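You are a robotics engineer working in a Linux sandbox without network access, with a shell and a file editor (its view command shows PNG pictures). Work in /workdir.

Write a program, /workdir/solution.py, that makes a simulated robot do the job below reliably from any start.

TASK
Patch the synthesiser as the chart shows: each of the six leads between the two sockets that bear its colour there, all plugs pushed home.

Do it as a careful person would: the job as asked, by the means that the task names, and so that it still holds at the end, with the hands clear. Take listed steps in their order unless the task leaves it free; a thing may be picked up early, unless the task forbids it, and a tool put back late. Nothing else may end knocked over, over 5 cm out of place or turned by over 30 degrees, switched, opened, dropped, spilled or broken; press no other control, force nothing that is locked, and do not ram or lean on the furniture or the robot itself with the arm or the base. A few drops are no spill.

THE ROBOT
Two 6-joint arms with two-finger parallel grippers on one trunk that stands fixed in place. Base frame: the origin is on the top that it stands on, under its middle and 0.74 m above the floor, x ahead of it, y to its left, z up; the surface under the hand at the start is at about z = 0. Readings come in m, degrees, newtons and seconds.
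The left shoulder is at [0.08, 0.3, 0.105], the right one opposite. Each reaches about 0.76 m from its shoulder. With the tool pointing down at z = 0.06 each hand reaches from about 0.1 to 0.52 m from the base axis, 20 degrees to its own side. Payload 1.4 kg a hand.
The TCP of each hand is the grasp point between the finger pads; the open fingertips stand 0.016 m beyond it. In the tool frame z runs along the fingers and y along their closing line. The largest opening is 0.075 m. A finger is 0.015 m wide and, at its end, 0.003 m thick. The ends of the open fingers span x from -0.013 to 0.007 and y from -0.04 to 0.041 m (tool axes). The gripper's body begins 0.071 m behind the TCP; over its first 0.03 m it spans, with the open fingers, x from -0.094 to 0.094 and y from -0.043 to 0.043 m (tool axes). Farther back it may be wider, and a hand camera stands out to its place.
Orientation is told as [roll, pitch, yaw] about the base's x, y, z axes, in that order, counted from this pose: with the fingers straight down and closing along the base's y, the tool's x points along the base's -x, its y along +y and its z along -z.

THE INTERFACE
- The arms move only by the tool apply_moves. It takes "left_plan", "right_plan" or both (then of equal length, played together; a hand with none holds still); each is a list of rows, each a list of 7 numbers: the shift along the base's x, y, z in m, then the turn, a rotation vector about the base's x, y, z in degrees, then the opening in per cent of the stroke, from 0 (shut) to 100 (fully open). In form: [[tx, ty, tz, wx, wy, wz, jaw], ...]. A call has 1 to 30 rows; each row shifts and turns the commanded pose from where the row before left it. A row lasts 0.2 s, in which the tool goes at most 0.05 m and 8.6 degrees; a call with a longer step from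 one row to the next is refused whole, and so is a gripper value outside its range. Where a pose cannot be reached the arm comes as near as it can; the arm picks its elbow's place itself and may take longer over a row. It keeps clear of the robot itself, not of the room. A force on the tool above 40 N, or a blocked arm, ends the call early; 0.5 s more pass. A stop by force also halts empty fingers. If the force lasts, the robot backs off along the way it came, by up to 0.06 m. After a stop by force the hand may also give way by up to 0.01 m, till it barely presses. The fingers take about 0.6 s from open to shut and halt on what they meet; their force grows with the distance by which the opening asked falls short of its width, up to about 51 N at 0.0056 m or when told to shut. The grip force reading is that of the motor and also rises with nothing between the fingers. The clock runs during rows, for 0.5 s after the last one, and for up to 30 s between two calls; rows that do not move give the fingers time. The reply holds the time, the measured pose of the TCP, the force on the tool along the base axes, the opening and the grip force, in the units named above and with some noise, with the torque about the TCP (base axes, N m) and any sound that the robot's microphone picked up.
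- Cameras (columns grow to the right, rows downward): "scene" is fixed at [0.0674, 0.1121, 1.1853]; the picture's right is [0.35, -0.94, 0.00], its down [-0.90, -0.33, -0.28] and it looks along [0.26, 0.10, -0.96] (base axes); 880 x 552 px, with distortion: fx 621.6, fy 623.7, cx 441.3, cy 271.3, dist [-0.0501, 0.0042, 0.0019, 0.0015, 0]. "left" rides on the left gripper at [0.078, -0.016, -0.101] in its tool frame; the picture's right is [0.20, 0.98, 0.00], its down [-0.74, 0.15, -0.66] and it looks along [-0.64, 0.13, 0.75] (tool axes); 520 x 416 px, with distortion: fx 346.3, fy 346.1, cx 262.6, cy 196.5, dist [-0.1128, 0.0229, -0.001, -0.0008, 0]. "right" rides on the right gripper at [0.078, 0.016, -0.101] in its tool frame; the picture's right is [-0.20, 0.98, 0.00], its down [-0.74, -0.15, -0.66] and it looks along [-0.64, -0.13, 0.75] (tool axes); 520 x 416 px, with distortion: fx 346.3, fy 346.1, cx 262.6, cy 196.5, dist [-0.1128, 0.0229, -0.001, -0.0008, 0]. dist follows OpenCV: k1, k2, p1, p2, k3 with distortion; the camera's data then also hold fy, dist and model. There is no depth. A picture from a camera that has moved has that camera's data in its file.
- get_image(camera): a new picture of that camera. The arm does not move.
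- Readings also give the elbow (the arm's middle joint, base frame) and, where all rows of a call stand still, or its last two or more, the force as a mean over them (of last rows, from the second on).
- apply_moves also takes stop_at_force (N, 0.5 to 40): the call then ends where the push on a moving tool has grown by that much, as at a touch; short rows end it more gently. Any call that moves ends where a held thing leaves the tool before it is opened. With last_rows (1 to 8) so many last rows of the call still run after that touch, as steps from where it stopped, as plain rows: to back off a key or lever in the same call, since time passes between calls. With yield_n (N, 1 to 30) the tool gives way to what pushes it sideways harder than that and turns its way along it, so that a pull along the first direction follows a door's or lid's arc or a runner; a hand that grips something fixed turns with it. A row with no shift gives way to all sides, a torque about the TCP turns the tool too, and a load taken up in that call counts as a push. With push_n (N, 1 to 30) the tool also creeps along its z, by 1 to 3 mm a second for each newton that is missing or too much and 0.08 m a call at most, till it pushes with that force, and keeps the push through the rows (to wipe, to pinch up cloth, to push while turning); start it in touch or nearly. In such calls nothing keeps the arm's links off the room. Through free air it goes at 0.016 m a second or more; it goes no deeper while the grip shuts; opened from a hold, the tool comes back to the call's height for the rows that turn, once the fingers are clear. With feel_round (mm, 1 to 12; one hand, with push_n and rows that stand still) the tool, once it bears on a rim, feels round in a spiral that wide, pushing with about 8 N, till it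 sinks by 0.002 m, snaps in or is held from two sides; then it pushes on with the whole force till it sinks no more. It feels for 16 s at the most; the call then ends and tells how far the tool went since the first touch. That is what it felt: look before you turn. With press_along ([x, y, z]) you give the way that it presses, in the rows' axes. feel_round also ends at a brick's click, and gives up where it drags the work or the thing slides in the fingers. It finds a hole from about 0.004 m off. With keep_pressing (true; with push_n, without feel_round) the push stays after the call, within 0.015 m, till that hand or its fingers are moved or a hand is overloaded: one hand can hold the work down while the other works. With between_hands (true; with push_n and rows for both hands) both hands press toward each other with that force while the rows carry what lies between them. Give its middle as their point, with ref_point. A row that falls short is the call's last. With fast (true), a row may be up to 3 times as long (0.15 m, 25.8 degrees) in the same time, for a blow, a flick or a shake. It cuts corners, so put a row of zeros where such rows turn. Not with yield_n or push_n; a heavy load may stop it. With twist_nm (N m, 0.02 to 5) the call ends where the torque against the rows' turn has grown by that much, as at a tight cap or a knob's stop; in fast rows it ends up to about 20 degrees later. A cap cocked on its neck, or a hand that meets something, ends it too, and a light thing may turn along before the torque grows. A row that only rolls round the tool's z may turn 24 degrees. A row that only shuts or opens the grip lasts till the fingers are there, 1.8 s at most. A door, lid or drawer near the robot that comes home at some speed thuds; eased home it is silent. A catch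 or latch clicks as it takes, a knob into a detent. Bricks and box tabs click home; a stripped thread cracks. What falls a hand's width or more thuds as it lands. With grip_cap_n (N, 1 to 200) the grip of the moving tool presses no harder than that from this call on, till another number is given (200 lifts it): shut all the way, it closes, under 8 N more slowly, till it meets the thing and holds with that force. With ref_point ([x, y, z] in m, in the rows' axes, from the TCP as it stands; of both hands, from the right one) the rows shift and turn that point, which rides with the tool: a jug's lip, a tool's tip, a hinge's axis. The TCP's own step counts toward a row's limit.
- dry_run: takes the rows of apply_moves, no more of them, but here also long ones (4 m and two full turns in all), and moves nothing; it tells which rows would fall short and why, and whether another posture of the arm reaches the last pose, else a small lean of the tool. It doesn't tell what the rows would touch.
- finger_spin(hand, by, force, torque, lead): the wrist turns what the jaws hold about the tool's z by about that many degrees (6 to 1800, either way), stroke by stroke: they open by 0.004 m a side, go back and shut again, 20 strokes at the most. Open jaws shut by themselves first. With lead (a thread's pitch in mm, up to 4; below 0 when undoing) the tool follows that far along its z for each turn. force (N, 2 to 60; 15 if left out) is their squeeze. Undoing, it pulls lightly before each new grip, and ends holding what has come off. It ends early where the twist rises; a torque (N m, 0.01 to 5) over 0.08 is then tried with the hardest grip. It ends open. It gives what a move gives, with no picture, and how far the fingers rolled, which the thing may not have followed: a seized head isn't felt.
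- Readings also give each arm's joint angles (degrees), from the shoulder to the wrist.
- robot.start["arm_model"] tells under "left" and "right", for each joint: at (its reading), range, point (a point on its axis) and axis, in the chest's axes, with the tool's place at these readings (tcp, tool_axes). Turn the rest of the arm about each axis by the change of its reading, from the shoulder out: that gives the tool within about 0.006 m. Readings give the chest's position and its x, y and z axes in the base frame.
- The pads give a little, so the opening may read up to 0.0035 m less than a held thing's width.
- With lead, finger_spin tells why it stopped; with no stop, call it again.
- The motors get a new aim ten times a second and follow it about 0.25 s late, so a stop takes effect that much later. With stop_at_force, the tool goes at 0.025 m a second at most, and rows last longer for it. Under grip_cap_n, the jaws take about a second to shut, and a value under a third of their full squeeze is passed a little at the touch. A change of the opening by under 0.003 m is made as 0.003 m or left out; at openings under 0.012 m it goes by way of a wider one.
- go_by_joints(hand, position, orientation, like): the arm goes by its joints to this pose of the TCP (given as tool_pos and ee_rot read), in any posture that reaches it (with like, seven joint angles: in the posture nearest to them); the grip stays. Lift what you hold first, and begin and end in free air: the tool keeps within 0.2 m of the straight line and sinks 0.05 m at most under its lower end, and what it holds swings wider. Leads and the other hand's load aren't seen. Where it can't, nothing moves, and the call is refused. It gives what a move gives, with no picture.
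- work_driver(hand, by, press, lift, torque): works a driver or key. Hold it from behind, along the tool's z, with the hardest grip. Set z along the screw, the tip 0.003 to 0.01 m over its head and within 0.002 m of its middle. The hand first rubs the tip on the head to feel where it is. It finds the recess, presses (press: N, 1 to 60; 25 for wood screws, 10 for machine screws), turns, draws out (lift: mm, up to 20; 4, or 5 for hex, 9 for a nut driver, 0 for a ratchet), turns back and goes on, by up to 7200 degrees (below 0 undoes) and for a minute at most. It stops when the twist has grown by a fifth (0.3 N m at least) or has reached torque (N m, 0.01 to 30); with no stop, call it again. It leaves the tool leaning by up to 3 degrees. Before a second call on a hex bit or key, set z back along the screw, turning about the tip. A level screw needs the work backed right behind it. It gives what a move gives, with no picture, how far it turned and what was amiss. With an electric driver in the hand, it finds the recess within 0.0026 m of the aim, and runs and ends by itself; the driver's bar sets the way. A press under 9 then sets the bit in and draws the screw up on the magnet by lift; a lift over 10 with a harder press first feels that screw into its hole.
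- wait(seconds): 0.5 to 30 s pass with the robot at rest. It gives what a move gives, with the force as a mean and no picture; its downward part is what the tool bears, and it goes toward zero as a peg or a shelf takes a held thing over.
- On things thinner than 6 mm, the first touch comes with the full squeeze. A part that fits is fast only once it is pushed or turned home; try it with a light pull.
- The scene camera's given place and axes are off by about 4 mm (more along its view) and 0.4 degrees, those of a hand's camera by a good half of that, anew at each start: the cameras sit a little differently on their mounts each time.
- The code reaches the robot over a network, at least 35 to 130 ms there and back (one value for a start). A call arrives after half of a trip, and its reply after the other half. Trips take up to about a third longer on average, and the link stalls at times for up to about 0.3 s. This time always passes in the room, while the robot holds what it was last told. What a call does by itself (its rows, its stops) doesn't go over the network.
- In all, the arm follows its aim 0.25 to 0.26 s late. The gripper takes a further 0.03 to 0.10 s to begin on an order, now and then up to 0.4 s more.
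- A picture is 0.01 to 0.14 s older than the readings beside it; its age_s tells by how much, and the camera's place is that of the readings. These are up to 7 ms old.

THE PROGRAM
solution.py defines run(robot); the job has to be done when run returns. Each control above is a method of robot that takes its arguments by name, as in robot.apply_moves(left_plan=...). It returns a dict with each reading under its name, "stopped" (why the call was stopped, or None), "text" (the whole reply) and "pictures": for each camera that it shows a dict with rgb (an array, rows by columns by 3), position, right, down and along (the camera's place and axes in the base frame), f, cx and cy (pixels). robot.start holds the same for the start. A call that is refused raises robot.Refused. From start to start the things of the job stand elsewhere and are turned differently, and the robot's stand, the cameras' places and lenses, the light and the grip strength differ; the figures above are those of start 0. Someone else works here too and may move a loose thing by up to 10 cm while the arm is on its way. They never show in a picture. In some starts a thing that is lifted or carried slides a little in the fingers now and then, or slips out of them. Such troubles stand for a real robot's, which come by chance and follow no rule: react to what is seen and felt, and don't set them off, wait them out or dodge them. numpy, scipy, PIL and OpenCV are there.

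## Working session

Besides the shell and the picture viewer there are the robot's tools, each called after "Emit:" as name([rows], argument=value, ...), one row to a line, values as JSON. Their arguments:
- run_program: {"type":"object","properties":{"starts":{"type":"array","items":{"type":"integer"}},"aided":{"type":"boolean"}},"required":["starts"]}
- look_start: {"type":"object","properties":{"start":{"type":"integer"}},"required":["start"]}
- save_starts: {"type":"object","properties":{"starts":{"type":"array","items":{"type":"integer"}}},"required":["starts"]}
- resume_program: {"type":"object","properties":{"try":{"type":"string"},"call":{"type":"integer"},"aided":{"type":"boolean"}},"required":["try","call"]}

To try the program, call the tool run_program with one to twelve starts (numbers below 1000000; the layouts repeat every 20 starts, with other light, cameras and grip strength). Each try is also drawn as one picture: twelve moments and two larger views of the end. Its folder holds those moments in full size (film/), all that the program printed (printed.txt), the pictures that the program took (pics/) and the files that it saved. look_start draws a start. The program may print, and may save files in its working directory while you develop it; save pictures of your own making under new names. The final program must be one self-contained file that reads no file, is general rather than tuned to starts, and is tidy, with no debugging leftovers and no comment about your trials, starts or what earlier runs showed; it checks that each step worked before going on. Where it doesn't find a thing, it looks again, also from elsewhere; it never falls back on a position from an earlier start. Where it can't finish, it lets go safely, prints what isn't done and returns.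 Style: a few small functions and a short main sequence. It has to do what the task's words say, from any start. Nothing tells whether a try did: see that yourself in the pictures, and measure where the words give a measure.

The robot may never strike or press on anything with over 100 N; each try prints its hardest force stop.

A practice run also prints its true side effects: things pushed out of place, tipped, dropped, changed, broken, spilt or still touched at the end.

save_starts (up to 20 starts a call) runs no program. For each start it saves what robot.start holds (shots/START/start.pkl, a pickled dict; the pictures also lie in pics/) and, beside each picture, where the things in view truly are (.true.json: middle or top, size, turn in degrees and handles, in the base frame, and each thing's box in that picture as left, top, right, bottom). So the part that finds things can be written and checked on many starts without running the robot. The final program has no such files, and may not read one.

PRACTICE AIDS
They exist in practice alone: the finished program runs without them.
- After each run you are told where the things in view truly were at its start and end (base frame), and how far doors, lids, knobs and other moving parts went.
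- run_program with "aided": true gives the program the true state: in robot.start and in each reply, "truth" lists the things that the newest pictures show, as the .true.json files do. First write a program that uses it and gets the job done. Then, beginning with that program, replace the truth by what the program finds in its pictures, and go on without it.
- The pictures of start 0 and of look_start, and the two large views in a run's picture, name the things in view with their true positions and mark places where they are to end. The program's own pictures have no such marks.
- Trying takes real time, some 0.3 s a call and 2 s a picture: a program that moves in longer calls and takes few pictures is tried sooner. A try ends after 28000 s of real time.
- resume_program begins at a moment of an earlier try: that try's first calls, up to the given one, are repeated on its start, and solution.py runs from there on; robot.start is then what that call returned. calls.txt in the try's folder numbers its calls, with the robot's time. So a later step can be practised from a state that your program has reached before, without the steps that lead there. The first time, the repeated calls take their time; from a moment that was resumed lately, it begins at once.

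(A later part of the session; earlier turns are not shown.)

```bash
cd /workdir && ls && wc -l p1_arm.py p2_see.py p3_plan.py p4_job.py dev.py && cat p1_arm.py
```

```text
base.py
build.sh
c1.py
c2.py
c3.py
c4.py
c5.py
c6.py
c7.py
c8.py
c9.py
cal1.py
cal2.py
cal3.py
cal4.py
col1.py
dev.py
e10.py
e2.py
e20.py
e21.py
e22.py
e23.py
e24.py
e25.py
e3.py
e30.py
e31.py
e32.py
e33.py
e34.py
e35.py
e36.py
e37.py
e4.py
e5.py
e6.py
e7.py
e8.py
e9.py
h1.py
h2.py
h3.py
h4.py
h5.py
kin.py
lim.py
mk.sh
off.py
old
old2
old3
old4
only.py
p1_arm.py
p2_see.py
p3_plan.py
p4_job.py
pan.py
pics
runs
sh.py
shots
solution.py
start0
sum.py
sy.py
t1.py
t10.py
t11.py
t12.py
t2.py
t20.py
t21.py
t22.py
t23.py
t3.py
t4.py
t5.py
t6.py
t7.py
t8.py
t9.py
tmp
tools.py
v.py
v2.py
v3.py
v4.py
vis0.py
x1.py
x2.py
x3.py
x4.py
x5.py
x6.py
x7.py
x8.py
y1.py
y2.py
y3.py
  257 p1_arm.py
  571 p2_see.py
  203 p3_plan.py
  473 p4_job.py
  118 dev.py
 1622 total
"""Patch the synthesiser as its chart shows.

The hand cameras find the socket grid, which also serves to calibrate both arms, and read the
chart. Each plug is picked up as it lies. The right hand then holds it by its pin while the left
one takes it in line with its fingers, steers the pin into the socket by sight and rocks it home.
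Lengths are in metres and angles in degrees; a pose is a position and a rotation matrix.
"""
import itertools
from contextlib import suppress

import cv2
import numpy as np
from scipy.interpolate import interp1d
from scipy.optimize import least_squares
from scipy.spatial.transform import Rotation, Slerp

X, Y, Z = np.eye(3)

# The arm. Its joints: base, shoulder, elbow, wrist pitch, wrist swing, wrist roll.
UPPER_ARM, FOREARM, WRIST = 0.264, np.array([0.245, 0, 0.06]), 0.074
PADS = 0.012 * Z                                  # the point that holds a plug, seen from the TCP
HAND = np.array([0.044, 0, 0.1663]) + PADS
TOOL_AHEAD = np.array([[0, 0, 1.0], [0, 1, 0], [-1, 0, 0]])
TOOL_DOWN = np.diag([-1.0, 1, -1])
LOWEST = np.array([-130, -60, -58, -87, -87, -117.0])
HIGHEST = np.array([130, 110, 51, 87, 87, 117.0])
STROKE = 0.075
# Outlines in tool axes, from the pads: a finger as (x, thickness, z), then body and camera.
FINGER = np.array([[[-0.004, 0.003, 0.004], [0.007, 0.003, 0.004]],
                   [[-0.026, 0.009, -0.026], [0.010, 0.009, -0.026]],
                   [[-0.045, 0.024, -0.060], [0.013, 0.024, -0.060]],
                   [[-0.045, 0.026, -0.085], [0.016, 0.026, -0.085]]])
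BODY = np.array([[x, y, z] for x in (-0.094, -0.045, 0.02) for y in (-0.043, 0, 0.043)
                 for z in (-0.068, -0.12)]
                + [[x, y, z] for x, z in ((0.09, -0.105), (0.1, -0.14)) for y in (-0.04, 0, 0.04)])

# Ways to bring a pose into reach as (shift outward, lean outward, swing), the least first.
EASINGS = sorted(itertools.product((0, 0.03, -0.03, 0.06, -0.06, 0.1), range(-40, 80, 2), (0, -8, 8, -16, 16, -30, 30)),
                 key=lambda easing: np.abs(easing) @ (2500, 1, 2))


class Trouble(Exception):
    """A step did not work out."""


def unit(v):
    return np.asarray(v, float) / np.linalg.norm(v)


def distance(a, b):
    return float(np.linalg.norm(np.subtract(a, b)))


def turn(vector):
    """The rotation matrix of a rotation vector."""
    return cv2.Rodrigues(np.radians(np.asarray(vector, float)))[0]


def turn_vector(R):
    return np.degrees(cv2.Rodrigues(R)[0].ravel())


def frame(z, x):
    """Axes with z as given and x as near to the given one as can be."""
    z = unit(z)
    x = unit(x - z * np.dot(x, z))
    return np.column_stack([x, np.cross(z, x), z])


def heading(degrees, dip=0.0):
    a, d = np.radians(degrees), np.radians(dip)
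    return np.array([np.cos(a) * np.cos(d), np.sin(a) * np.cos(d), -np.sin(d)])


def bearing(v):
    return np.degrees(np.arctan2(v[1], v[0]))


def paced(path, step):
    """Poses along a path, one for each row. They slow down toward its end, so that the hand does not shake there."""
    places, turns = np.array([p for p, _ in path]), Rotation.from_matrix([R for _, R in path])
    lengths = np.maximum(np.linalg.norm(np.diff(places, axis=0), axis=1) / step,
                         np.degrees((turns[1:] * turns[:-1].inv()).magnitude()) / 6)
    marks = np.cumsum(np.r_[0, lengths + 1e-6])
    stops = marks[-1] - np.cumsum(np.minimum(1, 0.13 * np.arange(marks[-1] + 9)))
    stops = stops[stops > 0][::-1]
    return zip(interp1d(marks, places, axis=0)(stops), Slerp(marks, turns)(stops).as_matrix())


def forward(foot, q):
    """The pose of the pads at these joint angles."""
    base = turn(q[0] * Z)
    upper, fore, wrist = (base @ turn(a * Y) for a in np.cumsum(q[1:4]))
    R = wrist @ turn(q[4] * Z) @ turn(q[5] * X) @ TOOL_AHEAD
    links = 0.02 * base[:, 0] + UPPER_ARM * upper[:, 2] + fore @ FOREARM + WRIST * wrist[:, 0]
    return foot + links + R @ HAND, R


def inverse(foot, p, R):
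    """The joint angles for one or many poses of the pads; NaN beyond the arm's length."""
    x, y, z = np.moveaxis(p - R @ HAND - foot, -1, 0)
    base, (mx, my, mz) = np.arctan2(y, x), (R @ TOOL_AHEAD.T).T.swapaxes(0, 1)
    ahead, aside = np.cos(base) * mx + np.sin(base) * my, np.cos(base) * my - np.sin(base) * mx
    pitch = np.arctan2(-mz[0], ahead[0])
    pitch = pitch + 2 * np.pi * (pitch < -2)
    u, v = np.hypot(x, y) - 0.02 - WRIST * np.cos(pitch), z + WRIST * np.sin(pitch)
    d, a, b = np.hypot(u, v), UPPER_ARM, np.linalg.norm(FOREARM)
    with np.errstate(invalid="ignore"):
        shoulder = np.arctan2(u, v) - np.arccos((a * a + d * d - b * b) / (2 * a * d))
        elbow = np.arccos((d * d - a * a - b * b) / (2 * a * b)) - np.arctan2(FOREARM[0], FOREARM[2])
        return np.degrees([base, shoulder, elbow, pitch - shoulder - elbow,
                           np.arcsin(aside[0]), np.arctan2(-aside[2], aside[1])]).T


def finger_points(width):
    """Corner points of both fingers at this opening: finger, station, corner, xyz."""
    inner = FINGER * [1, 0, 1]
    one = np.concatenate([inner, FINGER], axis=1) + Y * width / 2
    return np.array([one, one * [1, -1, 1]])


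class Arm:
    """One arm with its camera. Poses are true ones: the readings put right by `errors`."""

    def __init__(self, robot, name, room):
        self.robot, self.name, self.room = robot, name, room
        start = robot.start
        base_joint = start["arm_model"][name]["point"][0]
        self.foot = np.add(start["chest position"], np.multiply(base_joint, [1, 1, 0]))
        self.errors = np.zeros(15)       # of the joints' zeros, the camera's turn and place, and the foot's place
        self.white = np.ones(3)          # the colour of the panel in this camera
        self.opening, self.hold = STROKE, None
        self.misses = []                 # poses at which taking a plug has failed
        self.note(start)
        self.first = self.aim = p, R = self.read
        camera = start["pictures"][name]
        self.mount = R.T @ (camera["position"] - p), R.T @ camera_axes(camera)

    def note(self, reply):
        roll, pitch, yaw = reply[self.name + "_ee_rot"]
        R = turn(yaw * Z) @ turn(pitch * Y) @ turn(roll * X) @ TOOL_DOWN
        self.read = reply[self.name + "_tool_pos"] + R @ PADS, R
        self.width, self.force = reply[self.name + "_grip_width"], reply[self.name + "_ft_force"]

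    def pose_at(self, q):
        return forward(self.foot + self.errors[12:], q + self.errors[:6])

    def joints(self, p, R):
        return inverse(self.foot + self.errors[12:], p, R) - self.errors[:6]

    def true_pose(self, read=None):
        return self.pose_at(inverse(self.foot, *(read or self.read)))

    def camera_pose(self, p, R):
        return p + R @ (self.mount[0] + self.errors[9:12]), R @ turn(self.errors[6:9]) @ self.mount[1]

    def slack(self, p, R):
        """How far the nearest joint is from its limit at this pose. A stretched elbow has little to give."""
        q = self.joints(p, R)
        return np.nan_to_num(np.minimum((q - LOWEST) / [1, 1, 2, 1, 1, 1], HIGHEST - q).min(-1), nan=-90)

    def outward(self, p):
        return unit((p - self.foot) * [1, 1, 0])

    def reachable(self, p, R):
        """The pose, changed as little as it takes to be in reach."""
        out = self.outward(p)
        for shift, lean, swing in EASINGS:
            pose = p + out * shift, turn(swing * Z) @ turn(lean * np.cross(out, Z)) @ R
            if self.slack(*pose) > 2:
                return pose
        raise Trouble(f"the {self.name} hand cannot reach {np.round(p, 3)}")

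    def follow(self, poses, step=0.035, **options):
        """Go straight from pose to pose, as far as the joints allow, in rows of `step`; gives the replies' text."""
        rows, (p0, R0) = [], self.aim
        for pose in paced([self.true_pose(self.aim), *poses], step):
            if self.slack(*pose) < -10:
                raise Trouble(f"the {self.name} hand cannot reach {np.round(pose[0], 3)}")
            p1, R1 = forward(self.foot, np.clip(self.joints(*pose), LOWEST, HIGHEST))
            shift, twist = p1 - R1 @ PADS - p0 + R0 @ PADS, turn_vector(R1 @ R0.T)
            count = 1 + int(max(np.linalg.norm(shift) / 0.045, np.linalg.norm(twist) / 8))
            rows += [np.r_[shift, twist] / count] * count
            p0, R0 = p1, R1
        self.aim = p0, R0
        return "".join(self.send(rows[i:i + 30], **options) for i in range(0, len(rows), 30))

    def send(self, rows, **options):
        plan = [[*map(float, row), 100 * self.opening / STROKE] for row in rows]
        reply = self.robot.apply_moves(**{self.name + "_plan": plan}, **options)
        self.note(reply)
        if reply["stopped"] or "out of reach" in reply["text"]:
            self.aim = self.read
            raise Trouble(f"the {self.name} arm stopped short: {reply['stopped']}")
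        return reply["text"]

    def grip(self, opening, squeeze=200):
        self.opening = opening
        self.send([np.zeros(6)], grip_cap_n=squeeze)

    def shift(self, by, step=0.02):
        """Move the aim by this much, whatever the hand touches."""
        p, R = self.true_pose(self.aim)
        return self.follow([(p + by, R)], step)

    def lift(self, by):
        """Stop pressing and rise this far from where the hand is."""
        self.follow([(self.true_pose()[0] + Z * by, self.true_pose(self.aim)[1])], 0.02)

    def go(self, p, R, step=0.02):
        """Go from free air straight to a nearby pose, making up for the arm's sag."""
        self.aim = self.read
        self.follow([(p, R)], step)

    def way(self, p, R, height):
        """Poses that lead up, across and down to the given pose. The pads cross at `height` or more."""
        def aloft(p, R):
            return p + Z * max(0, height - p[2], self.room.intrusion(p + BODY @ R.T).max())

        p0, R0 = self.true_pose()
        q0, q1 = self.joints(p0, R0), self.joints(*self.reachable(p, R))
        top0, top1 = aloft(p0, R0), aloft(p, R)
        radii = [distance(a[:2], self.foot[:2]) for a in (p0, p)]
        bearings = [bearing(a - self.foot) for a in (p0, p)]
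        poses = [(p0 + (top0 - p0) * k, R0) for k in (0.25, 0.5, 1) if top0[2] > p0[2] + 0.002]
        count = 1 + int(max(distance(top0, top1) / 0.035, np.abs(q1 - q0).max() / 7))
        for k in np.linspace(0, 1, count + 1)[1:]:
            radius, angle, z = (np.interp(k, (0, 1), pair) for pair in (radii, bearings, (top0[2], top1[2])))
            axes = self.pose_at(q0 + (q1 - q0) * k)[1]
            poses.append((aloft(np.r_[(self.foot + radius * heading(angle))[:2], z], axes), axes))
        poses += [(top1 + (p - top1) * k, R) for k in (0.5, 0.75, 1) if top1[2] > p[2]]
        return [self.reachable(*pose) for pose in poses]

    def travel(self, p, R, height=0.16):
        self.aim = self.read
        self.follow(self.way(p, R, height))

    def view_pose(self, eye, target, camera_side=None):
        """The pose that puts the camera near `eye` with `target` in sight beyond the fingers."""
        sight = unit([0, -0.22, 1])

        def misfit(q):
            place, axes = self.camera_pose(*self.pose_at(q))
            return np.r_[(place - eye) * 4, (axes @ sight - unit(target - place)) * 5,
                         (q[5] - (camera_side or 0)) * (0.02 if camera_side else 0.002)]

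        guess = [np.clip(bearing(eye - self.foot), -90, 90), 0, 0, 50, 0, camera_side or 0]
        return self.pose_at(least_squares(misfit, guess, bounds=(LOWEST + 7, HIGHEST - 7), max_nfev=30).x)

    def look(self):
        return View(self, self.robot.get_image(camera=self.name)["pictures"][self.name])


def camera_axes(camera):
    left, _, right = np.linalg.svd(np.column_stack([camera["right"], camera["down"], camera["along"]]))
    return left @ right
```

```bash
cd /workdir && cat p2_see.py
```

```text
# The synthesiser, in its own axes: from the middle of the socket grid, x away from the robot.
COLUMNS, ROWS, COLUMN_PITCH, ROW_PITCH = 6, 3, 0.046, 0.036
SOCKETS = list(itertools.product(range(COLUMNS), range(ROWS)))
PANEL_Z, BOARD_Z, LOOPS_Z = 0.061, 0.009, 0.21           # plugged leads stand in loops up to that height
CASE = np.array([[-0.066, -0.15], [0.105, 0.15]])
BOARD = np.array([[-0.16, -0.375], [0.14, 0.375]])
KNOB_X, KNOB_TOP = 0.083, 0.014
MAP_CORNER, MAP_SIZE, MAP_PIXEL = np.array([-0.064, -0.136, 0]), (264, 544), 0.0005
# The chart behind it shows the panel a little enlarged.
CHART_FOOT, CHART_UP, CHART_MIDDLE, CHART_SCALE = np.array([0.19, 0, -PANEL_Z]), heading(0, -60), 0.148, 1.25
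WOOD_HUE = 50
# A plug, from the middle of its body: rings of (place along it, half of a flat, corner radius).
PIN_TIP, BODY_HALF, PLUG_HALF, PAIR_HALF = 0.026, 0.012, 0.006, 0.0075
PLUG_PARTS = [[(end * place, 0.0035, radius) for end in (1, -1)
               for place, radius in ((0.012, 0.0005), (0.0112, 0.0018), (0.0098, 0.0025))],
              [(-0.012, 0, 0.0042), (-0.024, 0, 0.0026)],
              [(-0.024, 0, 0.0018), (-0.030, 0, 0.0018)]]


def blur(image, sigma):
    return cv2.GaussianBlur(image, (0, 0), sigma)


def ramp(x):
    return np.clip(0.5 + 0.5 * x, 0, 1)


def peaks(score, least, spacing):
    """Rows and columns of the local maxima."""
    return np.argwhere((score > least) & (score == cv2.dilate(score, np.ones((spacing, spacing)))))


def refined(score, row, column):
    """The place (column, row) of a maximum to a fraction of a pixel."""
    lines = score[row, column - 1:column + 2], score[row - 1:row + 2, column]
    return [at + (a - c) / (2 * (a - 2 * b + c) - 1e-9) for at, (a, b, c) in zip((column, row), lines)]


def crisp(rgb):
    """The picture with its grain smoothed and its blurred edges made steps again."""
    smooth, window = blur(rgb, 0.8), np.ones((5, 5))
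    low, high = cv2.erode(smooth, window), cv2.dilate(smooth, window)
    share = ((smooth - low).sum(2) / ((high - low).sum(2) + 1e-3))[..., None]
    edge = (high - low).min(2, keepdims=True) > 20
    return np.where(edge, np.where(share < 0.5, low, high), smooth)


def tint(rgb):
    """Hue and saturation of white-balanced colours as complex numbers; shade leaves them alike."""
    r, g, b = np.moveaxis(rgb, -1, 0)
    return (r - g + 1j * (r + g - 2 * b) / 3 ** 0.5) / (r + g + b + 3)


def hue_gap(a, b):
    return np.abs(np.angle(a * np.conj(b), deg=True))


class View:
    """An undistorted picture of a hand camera and where it was taken from."""

    def __init__(self, arm, camera):
        self.arm = arm
        self.K = np.array([[camera["f"], 0, camera["cx"]], [0, camera["fy"], camera["cy"]], [0, 0, 1]])
        self.size = camera["rgb"].shape[1::-1]
        maps = cv2.initUndistortRectifyMap(self.K, np.array(camera["dist"]), None, self.K, self.size, cv2.CV_32FC1)
        self.rgb = cv2.remap(camera["rgb"], *maps, cv2.INTER_CUBIC).astype(np.float32)
        R = camera_axes(camera) @ arm.mount[1].T
        self.read = camera["position"] - R @ arm.mount[0], R
        self.place, self.axes = arm.camera_pose(*arm.true_pose(self.read))
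        self.open = np.ones(self.size[::-1], np.float32)          # 1 where no gripper hides the room
        self.open[int(0.77 * self.size[1]):] = 0
        self.hide_fingers(*self.tool(), arm.width)
        self.masks, self.tints = {}, None

    def tool(self):
        offset, axes = self.arm.camera_pose(np.zeros(3), np.eye(3))
        R = self.axes @ axes.T
        return self.place - R @ offset, R

    def pixels(self, points):
        seen = (points - self.place) @ self.axes @ self.K.T
        return seen[..., :2] / np.maximum(seen[..., 2:], 1e-3)

    def at_height(self, pixel, z):
        ray = self.axes @ np.linalg.solve(self.K, np.r_[pixel, 1])
        return self.place + ray * (z - self.place[2]) / min(ray[2], -1e-3)

    def scale(self, point):
        """Pixels per metre at this point."""
        return self.K[0, 0] / max((point - self.place) @ self.axes[:, 2], 1e-3)

    def hide_fingers(self, p, R, width):
        for finger in finger_points(width):
            for station in range(len(finger) - 1):
                corners = self.pixels(p + finger[station:station + 2].reshape(-1, 3) @ R.T)
                outline = cv2.convexHull(np.clip(corners, -5000, 5000).astype(np.int32))
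                cv2.fillConvexPoly(self.open, outline, 0)
                cv2.polylines(self.open, [outline], True, 0, 6)

    def shows(self, points):
        pixels = np.clip(self.pixels(points), 0, np.subtract(self.size, 1)).astype(int)
        inside = ((pixels > 8) & (pixels < np.subtract(self.size, 8))).all(-1)
        return inside & (self.open[pixels[..., 1], pixels[..., 0]] > 0)

    def flat(self, image, corner, across, down, size):
        """`image` as it lies on a plane; `across` and `down` are the steps of one pixel there."""
        H = self.K @ self.axes.T @ np.column_stack([across, down, corner - self.place])
        return cv2.warpPerspective(image, H, size, flags=cv2.INTER_LINEAR | cv2.WARP_INVERSE_MAP)

    def colour(self, colour):
        """How surely each pixel has this lead's colour, from 0 to 1."""
        if self.tints is None:
            self.tints = tint(crisp(self.rgb) / self.arm.white.astype(np.float32))
        if colour not in self.masks:
            tints, light = self.tints, self.rgb.max(2)
            woody = hue_gap(colour, np.exp(1j * np.radians(WOOD_HUE))) < 40
            least, hues = (0.7, 12) if woody else (0.5, 24)
            least *= np.interp(light, (165, 245), (1, 0.7))          # bright colours come out paler
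            mask = ramp((abs(tints) / abs(colour) - least) / 0.15) * ramp((hues - hue_gap(tints, colour)) / 3)
            self.masks[colour] = blur((mask * (light > 5)).astype(np.float32), 0.6)
        return self.masks[colour]


def socket_place(column, row):
    return np.array([((ROWS - 1) / 2 - row) * ROW_PITCH, ((COLUMNS - 1) / 2 - column) * COLUMN_PITCH, 0])


def socket_marks(view, around):
    """Points at panel height where the picture shows a dark hole in a ring."""
    radius = np.hypot(*np.mgrid[-15:16, -15:16]) * MAP_PIXEL
    pattern = -0.9 / (1 + np.exp((radius - 0.0026) / 0.0003)) - 0.45 * np.exp(-((radius - 0.0055) / 0.0006) ** 2)
    corner, size = around - [0.17, 0.3, 0], (680, 1200)
    grey = view.flat(view.rgb.mean(2), corner, X * MAP_PIXEL, Y * MAP_PIXEL, size)
    score = cv2.matchTemplate(grey, pattern.astype(np.float32), cv2.TM_CCOEFF_NORMED)
    marks = [corner + np.r_[np.add(refined(score, row, column), 15), 0] * MAP_PIXEL
             for row, column in peaks(score[1:-1, 1:-1], 0.6, 15) + 1
             if grey[row:row + 31, column:column + 31].std() > 4]
    return np.array([mark for mark in marks if view.shows(mark)]).reshape(-1, 3)


def lattice(marks):
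    """The largest set of marks that are neighbours as sockets are: {mark's index: (column, row)}."""
    best, pitch = {}, np.array([ROW_PITCH, COLUMN_PITCH])
    for seed in range(len(marks)):
        cells, queue = {seed: (0, 0)}, [seed]
        for i in queue:
            for across, down in ((1, 0), (-1, 0), (0, 1), (0, -1)):
                misses = np.linalg.norm((marks - marks[i])[:, :2] / pitch + [down, across], axis=1)
                j, cell = misses.argmin(), (cells[i][0] + across, cells[i][1] + down)
                if misses[j] < 0.3 and j not in cells and cell not in cells.values():
                    cells[j] = cell
                    queue.append(j)
        best = max(best, cells, key=len)
    return best


def sight_grid(view, origin, whole):
    """The camera's pose in the synthesiser's axes from the socket grid, or None."""
    marks = socket_marks(view, origin)
    found = lattice(marks)
    if len(found) < 8:
        return None
    cells = np.array(list(found.values()))
    cells -= cells.min(0)
    spare = np.array([COLUMNS, ROWS]) - 1 - cells.max(0)
    if spare.min() < 0 or spare[1] > 1 or whole and spare.any():
        return None
    points, pixels = np.array([socket_place(*cell) for cell in cells]), view.pixels(marks[list(found)])
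    guess = cv2.Rodrigues(view.axes.T)[0], (view.axes.T @ (origin - view.place)).reshape(3, 1)
    _, spin, offset = cv2.solvePnP(points, pixels, view.K, None, *guess, True)
    if np.std(cv2.projectPoints(points, spin, offset, view.K, None)[0][:, 0] - pixels) > 0.25:
        return None
    axes = cv2.Rodrigues(spin)[0].T
    place = -axes @ offset.ravel()

    def doubt(shift):
        """Sockets that would be in sight but were not found, and the way from the arm's own belief."""
        unfound = np.array([socket_place(*cell) - shift for cell in SOCKETS]) - place
        return (view.shows(unfound @ axes @ view.axes.T + view.place).sum()
                + (distance(origin + place + shift, view.place) / 0.02) ** 2)

    shifts = [socket_place(*cell) - socket_place(0, 0) for cell in np.ndindex(*spare + 1)]
    return place + min(shifts, key=doubt), axes


class Synth:
    """Where the synthesiser stands, how its panel looks and which plugs are in it."""

    def __init__(self, origin):
        self.origin, self.axes = origin, np.eye(3)
        self.sightings = []              # (view, the camera's pose in the synthesiser's axes)
        self.colours = []
        self.plugged = {}                # socket: colour

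    def point(self, local):
        return self.origin + local @ self.axes.T

    def local(self, points):
        return (points - self.origin) @ self.axes

    def socket(self, socket):
        return self.point(socket_place(*socket))

    def outside(self, points, box):
        """How far points lie outside a rectangle on the table; below zero inside it."""
        xy = self.local(points)[..., :2]
        return np.maximum(box[0] - xy, xy - box[1]).max(-1)

    def ground(self, points):
        """The height of what lies under these points."""
        return np.where(self.outside(points, CASE) < 0, PANEL_Z, BOARD_Z * (self.outside(points, BOARD) < 0))

    def intrusion(self, points):
        """How far these points of a moving hand would have to rise to be well off the ground and the loops."""
        heights = [self.ground(points) + 0.08]
        for socket in self.plugged:
            aside = np.linalg.norm((points - self.socket(socket))[..., :2], axis=-1)
            heights.append(np.interp(aside, (0.1, 0.17), (LOOPS_Z, 0.08)))
        return np.maximum(0, np.max(heights, axis=0) - points[..., 2])

    def calibrate(self, arms):
        """Fit the synthesiser's pose and the arms' errors to all sightings of the grid."""
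        usual = np.tile([1, 0.7, 0.7, 3, 1.5, 4, 0.2, 0.2, 0.2, 0.0015, 0.0015, 0.002, 0.03, 0.03, 0.01], len(arms))
        usual, ahead = np.r_[1, 1, 0.3, 1, 30, usual], 0.135 * Z

        def adopt(x):
            x = x * usual
            self.origin, self.axes = np.r_[x[:2], PANEL_Z], turn(x[2:5])
            for arm, errors in zip(arms, x[5:].reshape(len(arms), -1)):
                arm.errors = errors

        def misfit(x):
            adopt(x)
            misses = [x] + [(arm.true_pose(arm.first)[0] - arm.first[0]) / 0.005 for arm in arms]
            for view, (place, axes) in self.sightings:
                p, R = view.arm.camera_pose(*view.arm.true_pose(view.read))
                misses += [(self.point(place + axes @ ahead) - p - R @ ahead) / 0.0007,
                           turn_vector(self.axes @ axes @ R.T) / 0.2]
            return np.concatenate(misses)

        start = np.concatenate([self.origin[:2], turn_vector(self.axes)] + [arm.errors for arm in arms])
        adopt(least_squares(misfit, start / usual, loss="soft_l1", f_scale=3, max_nfev=8).x)
        for view, (place, axes) in self.sightings:
            view.place, view.axes = self.point(place), self.axes @ axes

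    def on_panel(self, view, image, margin=0):
        corner = self.point(MAP_CORNER - (X + Y) * margin * MAP_PIXEL)
        return view.flat(image, corner, *self.axes.T[:2] * MAP_PIXEL, np.add(MAP_SIZE, 2 * margin))

    def print_on_panel(self, view, margin=0):
        """The panel's lettering from above, free of light and shade, and where it is in sight."""
        grey = self.on_panel(view, view.rgb.mean(2), margin)
        paper = blur(cv2.dilate(grey, np.ones((15, 15))), 5)
        bare = view.open * (sum(view.colour(colour) for colour in self.colours) < 0.3)
        return grey / (paper + 1), cv2.erode(self.on_panel(view, bare, margin), np.ones((3, 3))) > 0.99

    def learn_panel(self, arms):
        """Make a map of the empty panel and take each camera's white from it."""
        prints = [self.print_on_panel(view) for view, _ in self.sightings]
        weights = [seen * view.scale(self.origin) ** 4 for (_, seen), (view, _) in zip(prints, self.sightings)]
        total = sum(weights) + 1
        self.map = ((sum(w * image for w, (image, _) in zip(weights, prints)) + 1) / total).astype(np.float32)
        for arm in arms:
            white = np.median(np.concatenate([self.on_panel(view, view.rgb)[seen] for (_, seen), (view, _)
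                                              in zip(prints, self.sightings) if view.arm is arm]), axis=0)
            arm.white = white / white.mean()

    def locate(self, view):
        """Put the view's pose right by the lettering between the cables; False if too little shows."""
        image, seen = self.print_on_panel(view)
        half, reach, points, matches = 14, 12, [], []
        for row, column in itertools.product(*(range(half, n - half, half) for n in image.shape)):
            patch = np.s_[row - half:row + half + 1, column - half:column + half + 1]
            top, left = max(row - half - reach, 0), max(column - half - reach, 0)
            if not seen[patch].all() or image[patch].std() < 0.07:
                continue
            region = self.map[top:row + half + reach + 1, left:column + half + reach + 1]
            score = cv2.matchTemplate(region, image[patch], cv2.TM_CCOEFF_NORMED)
            i, j = np.unravel_index(score.argmax(), score.shape)
            if score[i, j] > 0.75 and 0 < i < score.shape[0] - 1 and 0 < j < score.shape[1] - 1:
                points.append([*np.add(refined(score, i, j), [left + half, top + half]), 0])
                matches.append([column, row, 0])
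        if len(points) < 8:
            return False
        points, matches = (self.point(MAP_CORNER + np.array(a) * MAP_PIXEL) for a in (points, matches))
        pixels, place, axes = view.pixels(matches), view.place, view.axes

        def misfit(x):
            view.place, view.axes = place + x[:3] * 0.002, turn(x[3:] * 0.4) @ axes
            return np.r_[x, (view.pixels(points) - pixels).ravel() / 0.5]

        rough = least_squares(misfit, np.zeros(6), loss="soft_l1").x
        misses = misfit(least_squares(misfit, rough, loss="cauchy").x)[6:].reshape(-1, 2)
        if (np.linalg.norm(misses, axis=1) < 2).sum() >= max(8, len(points) / 2):
            return True
        view.place, view.axes = place, axes
        return False

    def seek(self, view):
        """Find the panel anew, as after a push to the synthesiser; False if it does not show."""
        origin, axes, margin, fits = self.origin, self.axes, 240, []
        for swing in np.arange(-30, 31, 1.5):
            self.axes = turn(Z * swing) @ axes
            image, seen = self.print_on_panel(view, margin)
            scores = cv2.matchTemplate(blur(np.where(seen, image, 1), 2), blur(self.map, 2), cv2.TM_CCOEFF_NORMED)
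            _, score, _, at = cv2.minMaxLoc(scores)
            fits.append((score, self.point(np.r_[np.subtract(at, margin), 0] * MAP_PIXEL), self.axes))
        _, self.origin, self.axes = max(fits, key=lambda fit: fit[0])
        if self.locate(view):
            return True
        self.origin, self.axes = origin, axes
        return False


def chart_tints(view, synth):
    """{socket: its tint on the chart}, for the sockets that this view shows clearly."""
    pixel, size = 0.001, (560, 320)
    across, down = -synth.axes[:, 1] * pixel, -synth.axes @ CHART_UP * pixel
    corner = synth.point(CHART_FOOT + CHART_UP * CHART_MIDDLE) - across * size[0] / 2 - down * size[1] / 2
    image = blur(view.flat(view.rgb, corner, across, down, size), 1.5) / view.arm.white
    seen = cv2.erode(view.flat(view.open, corner, across, down, size), np.ones((7, 7))) > 0.99
    tints, grey = tint(image), image.mean(2)
    strong = blur(np.minimum(abs(tints), 0.3) * seen, 2)
    dark = seen * (0.7 - blur(grey, 3) / (cv2.morphologyEx(grey, cv2.MORPH_CLOSE, np.ones((31, 31))) + 1))
    grid = np.array([socket_place(*socket) for socket in SOCKETS])
    knobs = grid[::ROWS] * Y + KNOB_X * X
    layouts = np.array(list(itertools.product(np.arange(0.9, 1.11, 0.02), np.arange(-0.06, 0.07, 0.02),
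                                              range(-100, 101, 2), range(-30, 31, 2))))

    def spots(points, layouts):
        """Rows and columns of the panel's points on a chart so scaled, turned and shifted."""
        scale, skew, right, lower = layouts.T[..., None]
        at = -(points[:, 1] + 1j * points[:, 0]) * CHART_SCALE / pixel * (scale + 1j * skew) + right + 1j * lower
        return (at.imag + size[1] / 2).astype(int), (at.real + size[0] / 2).astype(int)

    best = layouts[(strong[spots(grid, layouts)].sum(1) + dark[spots(knobs, layouts)].sum(1)).argmax()]
    at, discs = spots(grid, best), dark[spots(knobs, best)]
    if discs.min() < -0.1 or (discs > 0).sum() < 4 or discs[0] <= 0 >= discs[-1] or (strong[at] > 0.15).sum() < 7:
        return {}
    return {socket: complex(value) for socket, value, clear in zip(SOCKETS, tints[at], seen[at]) if clear}


def pair_up(tints):
    """{colour: its two sockets}, or None unless the tints tell six leads."""
    marked, leads = {socket: value for socket, value in tints.items() if abs(value) > 0.15}, {}
    for value in marked.values():
        alike = [other for other in marked if hue_gap(marked[other], value) < 9]
        if len(alike) != 2:
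            return None
        leads[(marked[alike[0]] + marked[alike[1]]) / 2] = alike
    return leads if len(leads) == 6 else None


def ring(place, half, radius):
    angles = np.radians(np.arange(15, 360, 30))
    circle = np.column_stack([np.cos(angles), np.sin(angles)])
    return np.column_stack([np.sign(circle) * half + circle * radius, np.full(len(angles), place)])


PLUG_SHAPE = [np.concatenate([ring(*r) for r in part]) for part in PLUG_PARTS]


class Plug:
    """A plug's pose: the middle of its body, and axes with z toward the pin and y across a flat."""

    def __init__(self, middle, axis, flat=None):
        flat = np.cross(Z, axis) if flat is None else flat
        self.middle, self.axes = np.asarray(middle, float), frame(axis, np.cross(flat, axis))
        self.axis = self.axes[:, 2]
        self.tip = self.middle + PIN_TIP * self.axis

    def moved(self, shift, swing=0.0, dip=0.0):
        dip -= np.degrees(np.arcsin(self.axis[2]))
        return type(self)(self.middle + shift, heading(bearing(self.axis) + swing, dip))

    def carried(self, p, R):
        """This plug, given in tool axes, with the tool at this pose."""
        return Plug(p + R @ self.middle, R @ self.axis, R @ self.axes[:, 1])

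    def shifted(self, by):
        return Plug(self.middle + by, self.axis, self.axes[:, 1])

    def angle(self):
        """The angle from the fingers to this plug, given in tool axes; above 0 toward the camera."""
        return np.degrees(np.arctan2(self.axis[0], self.axis[2]))

    def parts(self):
        return [self.middle + part @ self.axes.T for part in PLUG_SHAPE]

    def depth(self, view, pixels):
        """How many pixels deep these pixels lie inside the plug's outline."""
        depths = []
        for part in self.parts():
            hull = cv2.convexHull(view.pixels(part).astype(np.float32))[:, 0]
            edges = np.roll(hull, -1, axis=0) - hull
            inward = edges[:, ::-1] * [-1, 1] / (np.linalg.norm(edges, axis=1, keepdims=True) + 1e-9)
            depths.append((inward @ pixels.T - (inward * hull).sum(1, keepdims=True)).min(0))
        return np.max(depths, axis=0)


class Pair(Plug):
    """Two plugs that lie side by side, too close for a finger to pass between them."""

    def parts(self):
        return [part + self.axes[:, 1] * aside for part in super().parts() for aside in (-PAIR_HALF, PAIR_HALF)]


class Patch:
    """The pixels of one view round a plug, to hold its outline against. Where fingers are, they weigh `hidden`."""

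    def __init__(self, view, colour, colours, middle, size=0.036, hidden=0.0):
        self.view, self.scale = view, view.scale(middle)
        centre, radius = view.pixels(middle), size * self.scale
        stride = 1 + int(radius / 60)
        low = np.clip(centre - radius, 0, view.size).astype(int)
        high = np.clip(centre + radius, 0, view.size).astype(int)
        rows, columns = np.mgrid[low[1]:high[1]:stride, low[0]:high[0]:stride].reshape(2, -1)
        mine = view.colour(colour)[rows, columns]
        others = cv2.dilate(sum(view.colour(other) for other in colours if other != colour), np.ones((3, 3)))
        weights = np.where(mine > 0.5, 1, (np.maximum(view.open, hidden) * (others < 0.5))[rows, columns])
        use = weights > 0
        self.pixels, self.mine, self.weights = np.column_stack([columns, rows])[use].astype(float), mine[use], weights[use]
        self.full_area = 0.28 * (radius / stride) ** 2

    def misfit(self, plug, softness=1.5):
        return (ramp(plug.depth(self.view, self.pixels) / softness) - self.mine) * self.weights / self.full_area ** 0.5

    def cost(self, plug, softness=1.5):
        return np.square(self.misfit(plug, softness)).sum()

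    def match(self, plug):
        """1 where the colour fills the outline and ends there, 0 or less where it doesn't."""
        depth = plug.depth(self.view, self.pixels)
        inside, border = (depth > 0.5) & (self.weights == 1), (depth < -1) & (depth > -1 - 0.003 * self.scale)
        if inside.sum() < 0.15 * self.full_area or not border.any():
            return 0.0
        return self.mine[inside].mean() - self.mine[border].mean()


def fit_plug(patches, plug_at, count, beliefs=lambda plug: []):
    """The plug, out of those that `plug_at` gives for `count` numbers near 0, that fits best."""
    def misfit(x, softness):
        plug = plug_at(x)
        return np.concatenate([x * 0.005, beliefs(plug)] + [patch.misfit(plug, softness) for patch in patches])

    x = np.zeros(count)
    for softness in (4, 1.5):
        x = least_squares(lambda y: misfit(y - 10, softness), x + 10, diff_step=0.01, max_nfev=10, ftol=1e-4).x - 10
    return plug_at(x)


def fit_loose_plug(views, colour, synth, guess):
    """A lying plug's pose from one or more views, and how well the worst of them bears it out."""
    patches = [Patch(view, colour, synth.colours, guess.middle) for view in views]

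    def rests(plug):
        above = min(plug.tip[2] - 0.002, *np.concatenate(plug.parts())[:, 2]) - synth.ground(plug.middle)
        return [above * (3 if len(views) > 1 else 50),
                plug.axis[2] * (1 if plug.axis[2] > 0 else 0.02 if len(views) > 1 else 0.2)]

    starts = [type(guess)(guess.middle, heading(bearing(guess.axis), dip)) for dip in (3, 30)[:len(views)]]
    fits = [fit_plug(patches, lambda x: start.moved(x[:3] * 0.002, 5 * x[3], 5 * x[4]), 5, rests) for start in starts]
    plug = min(fits, key=lambda fit: sum(patch.cost(fit) for patch in patches))
    return plug, min(patch.match(plug) for patch in patches)


def refit(view, colour, synth, guess, pivot, sure, stiffness):
    """A plug's pose put right by a close view.

    One view tells no distance, so the plug is shifted least along the line of sight and along `sure`.
    `stiffness` is how hard it is to turn about `pivot`, and how hard the other way."""
    patch = Patch(view, colour, synth.colours, guess.middle, 0.034, hidden=0.4)
    sight = unit(guess.middle - view.place)
    shifts = frame(sight + sure * np.sign(sure @ sight), view.axes[:, 0])[:, :2] * 0.002
    sideways = unit(np.cross(pivot, guess.axis))

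    def varied(x):
        R = turn(5 * (pivot * x[2] + sideways * x[3]))
        return Plug(guess.middle + shifts @ x[:2], R @ guess.axis, R @ guess.axes[:, 1])

    def beliefs(plug):
        """It has not turned much, and fingers hide its back rather than its front."""
        turned = np.array([sideways, pivot]) @ (plug.axis - guess.axis)
        return np.r_[turned * stiffness, 6 * ((plug.middle - guess.middle) @ guess.axis + 0.03)]

    def rough(x):
        plug = varied(x)
        return np.square(np.r_[patch.misfit(plug, 4), beliefs(plug), x * 0.02]).sum()

    start = min(map(np.array, itertools.product(range(-8, 9, 2), range(-8, 9, 2), range(-9, 10, 3), [0])), key=rough)
    plug = fit_plug([patch], lambda x: varied(start + x), 4, beliefs)
    return plug, patch.match(plug)


def thick_spots(view, colour, synth):
    """Points on the ground where this colour shows as broad as a plug or two, but for the sockets and the chart."""
    mask = (view.colour(colour) > 0.5).astype(np.uint8)
    thickness = blur(cv2.distanceTransform(mask, cv2.DIST_L2, cv2.DIST_MASK_PRECISE), 1.5)
    standing = [view.pixels(synth.socket(s) + Z * h) for s, c in synth.plugged.items() if c == colour
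                for h in (0.005, 0.015, 0.025)]
    for row, column in sorted(peaks(thickness, 1.2, 7), key=lambda at: -thickness[tuple(at)])[:25]:
        pixel = np.array([column, row], float)
        for level in (PANEL_Z, BOARD_Z, 0):
            spot = view.at_height(pixel, level + PLUG_HALF)
            if synth.ground(spot) >= level:
                break
        size, behind = view.scale(spot) * PLUG_HALF, synth.local(spot) - CHART_FOOT
        if (0.45 < thickness[row, column] / size < 2.6 and distance(spot, view.place) < 0.65
                and (behind[0] < 0 or abs(behind[1]) > 0.32) and all(distance(pixel, at) > 1.3 * size for at in standing)):
            yield spot


def loose_plugs(view, colour, synth):
    """The plugs of this colour, single or as a pair, that lie in full sight and are in no socket."""
    found, ways = [], [heading(angle) for angle in range(0, 360, 20)]
    for spot in thick_spots(view, colour, synth):
        if any(plug.depth(view, view.pixels(spot[None]))[0] > -2 for plug in found):
            continue
        patch = Patch(view, colour, synth.colours, spot)
        guesses = [Plug(spot, way) for way in ways]
        guesses += [Pair(spot + np.cross(Z, way) * aside, way) for way in ways for aside in (-PAIR_HALF, 0, PAIR_HALF)]
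        guesses.sort(key=patch.cost)
        if patch.match(guesses[0]) < 0.3:
            continue
        turned = next(guess for guess in guesses if guess.axis @ guesses[0].axis < -0.7)
        plug, match = min((fit_loose_plug([view], colour, synth, guess) for guess in (guesses[0], turned)),
                          key=lambda fit: patch.cost(fit[0]))
        if (match > 0.6 and view.shows(plug.middle + np.outer((-0.015, 0, 0.015), plug.axis)).all()
                and all(distance(plug.middle, other.middle) > 0.009 for other in found)):
            found.append(plug)
    return found


def in_fingers(grip, width):
    """The plug in tool axes when it is gripped so; a wide opening means that the pads are on its edges."""
    angle, place = grip
    axis = turn(Y * angle) @ Z
    return Plug(-axis * place, axis, turn(axis * 45 * (width > 0.013)) @ Y)


def held_plug(view, colour, synth, guess, on_panel=False):
    """The plug in the fingers, in tool axes, by its front edge; `guess` if that is hidden.

    The view tells the plug's distance only where its pin is known to stand `on_panel`."""
    p, R = view.tool()
    start = guess.carried(p, R)
    across = frame(start.middle - view.place, view.axes[:, 0])[:, :2]
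    patch = Patch(view, colour, synth.colours, p - 0.014 * across[:, 1], 0.014, hidden=1)

    def plug_at(x):
        shift = across @ x * 0.002
        if on_panel:
            tip, eye = synth.local(start.tip + shift)[2], synth.local(view.place)[2]
            shift += (start.tip + shift - view.place) * tip / (eye - tip)
        return start.shifted(shift)

    first = min(np.outer(range(-5, 6), (0, 1)), key=lambda x: patch.cost(plug_at(x), 4))
    plug = fit_plug([patch], lambda x: plug_at(first + x), 2)
    sharpness = min(patch.cost(plug.shifted(across[:, 1] * way)) for way in (-0.002, 0.002)) - patch.cost(plug)
    return guess.shifted((plug.middle - start.middle) @ R) if sharpness > 0.115 and patch.match(plug) > 0.4 else guess


def gap_under(view, synth, socket):
    """How far this socket's plug stands off the panel; infinite if the view does not show it there."""
    foot, up = synth.socket(socket), synth.axes[:, 2]
    patch = Patch(view, synth.plugged[socket], synth.colours, foot + up * BODY_HALF, 0.03)
    plugs = [(Plug(foot + up * (BODY_HALF + gap), -up, heading(roll)), gap)
             for gap in np.arange(-0.001, 0.0125, 0.001) for roll in (0, 30, 60)]
    plug, gap = min(plugs, key=lambda fit: patch.cost(fit[0]))
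    return gap if patch.match(plug) > 0.5 else np.inf
```

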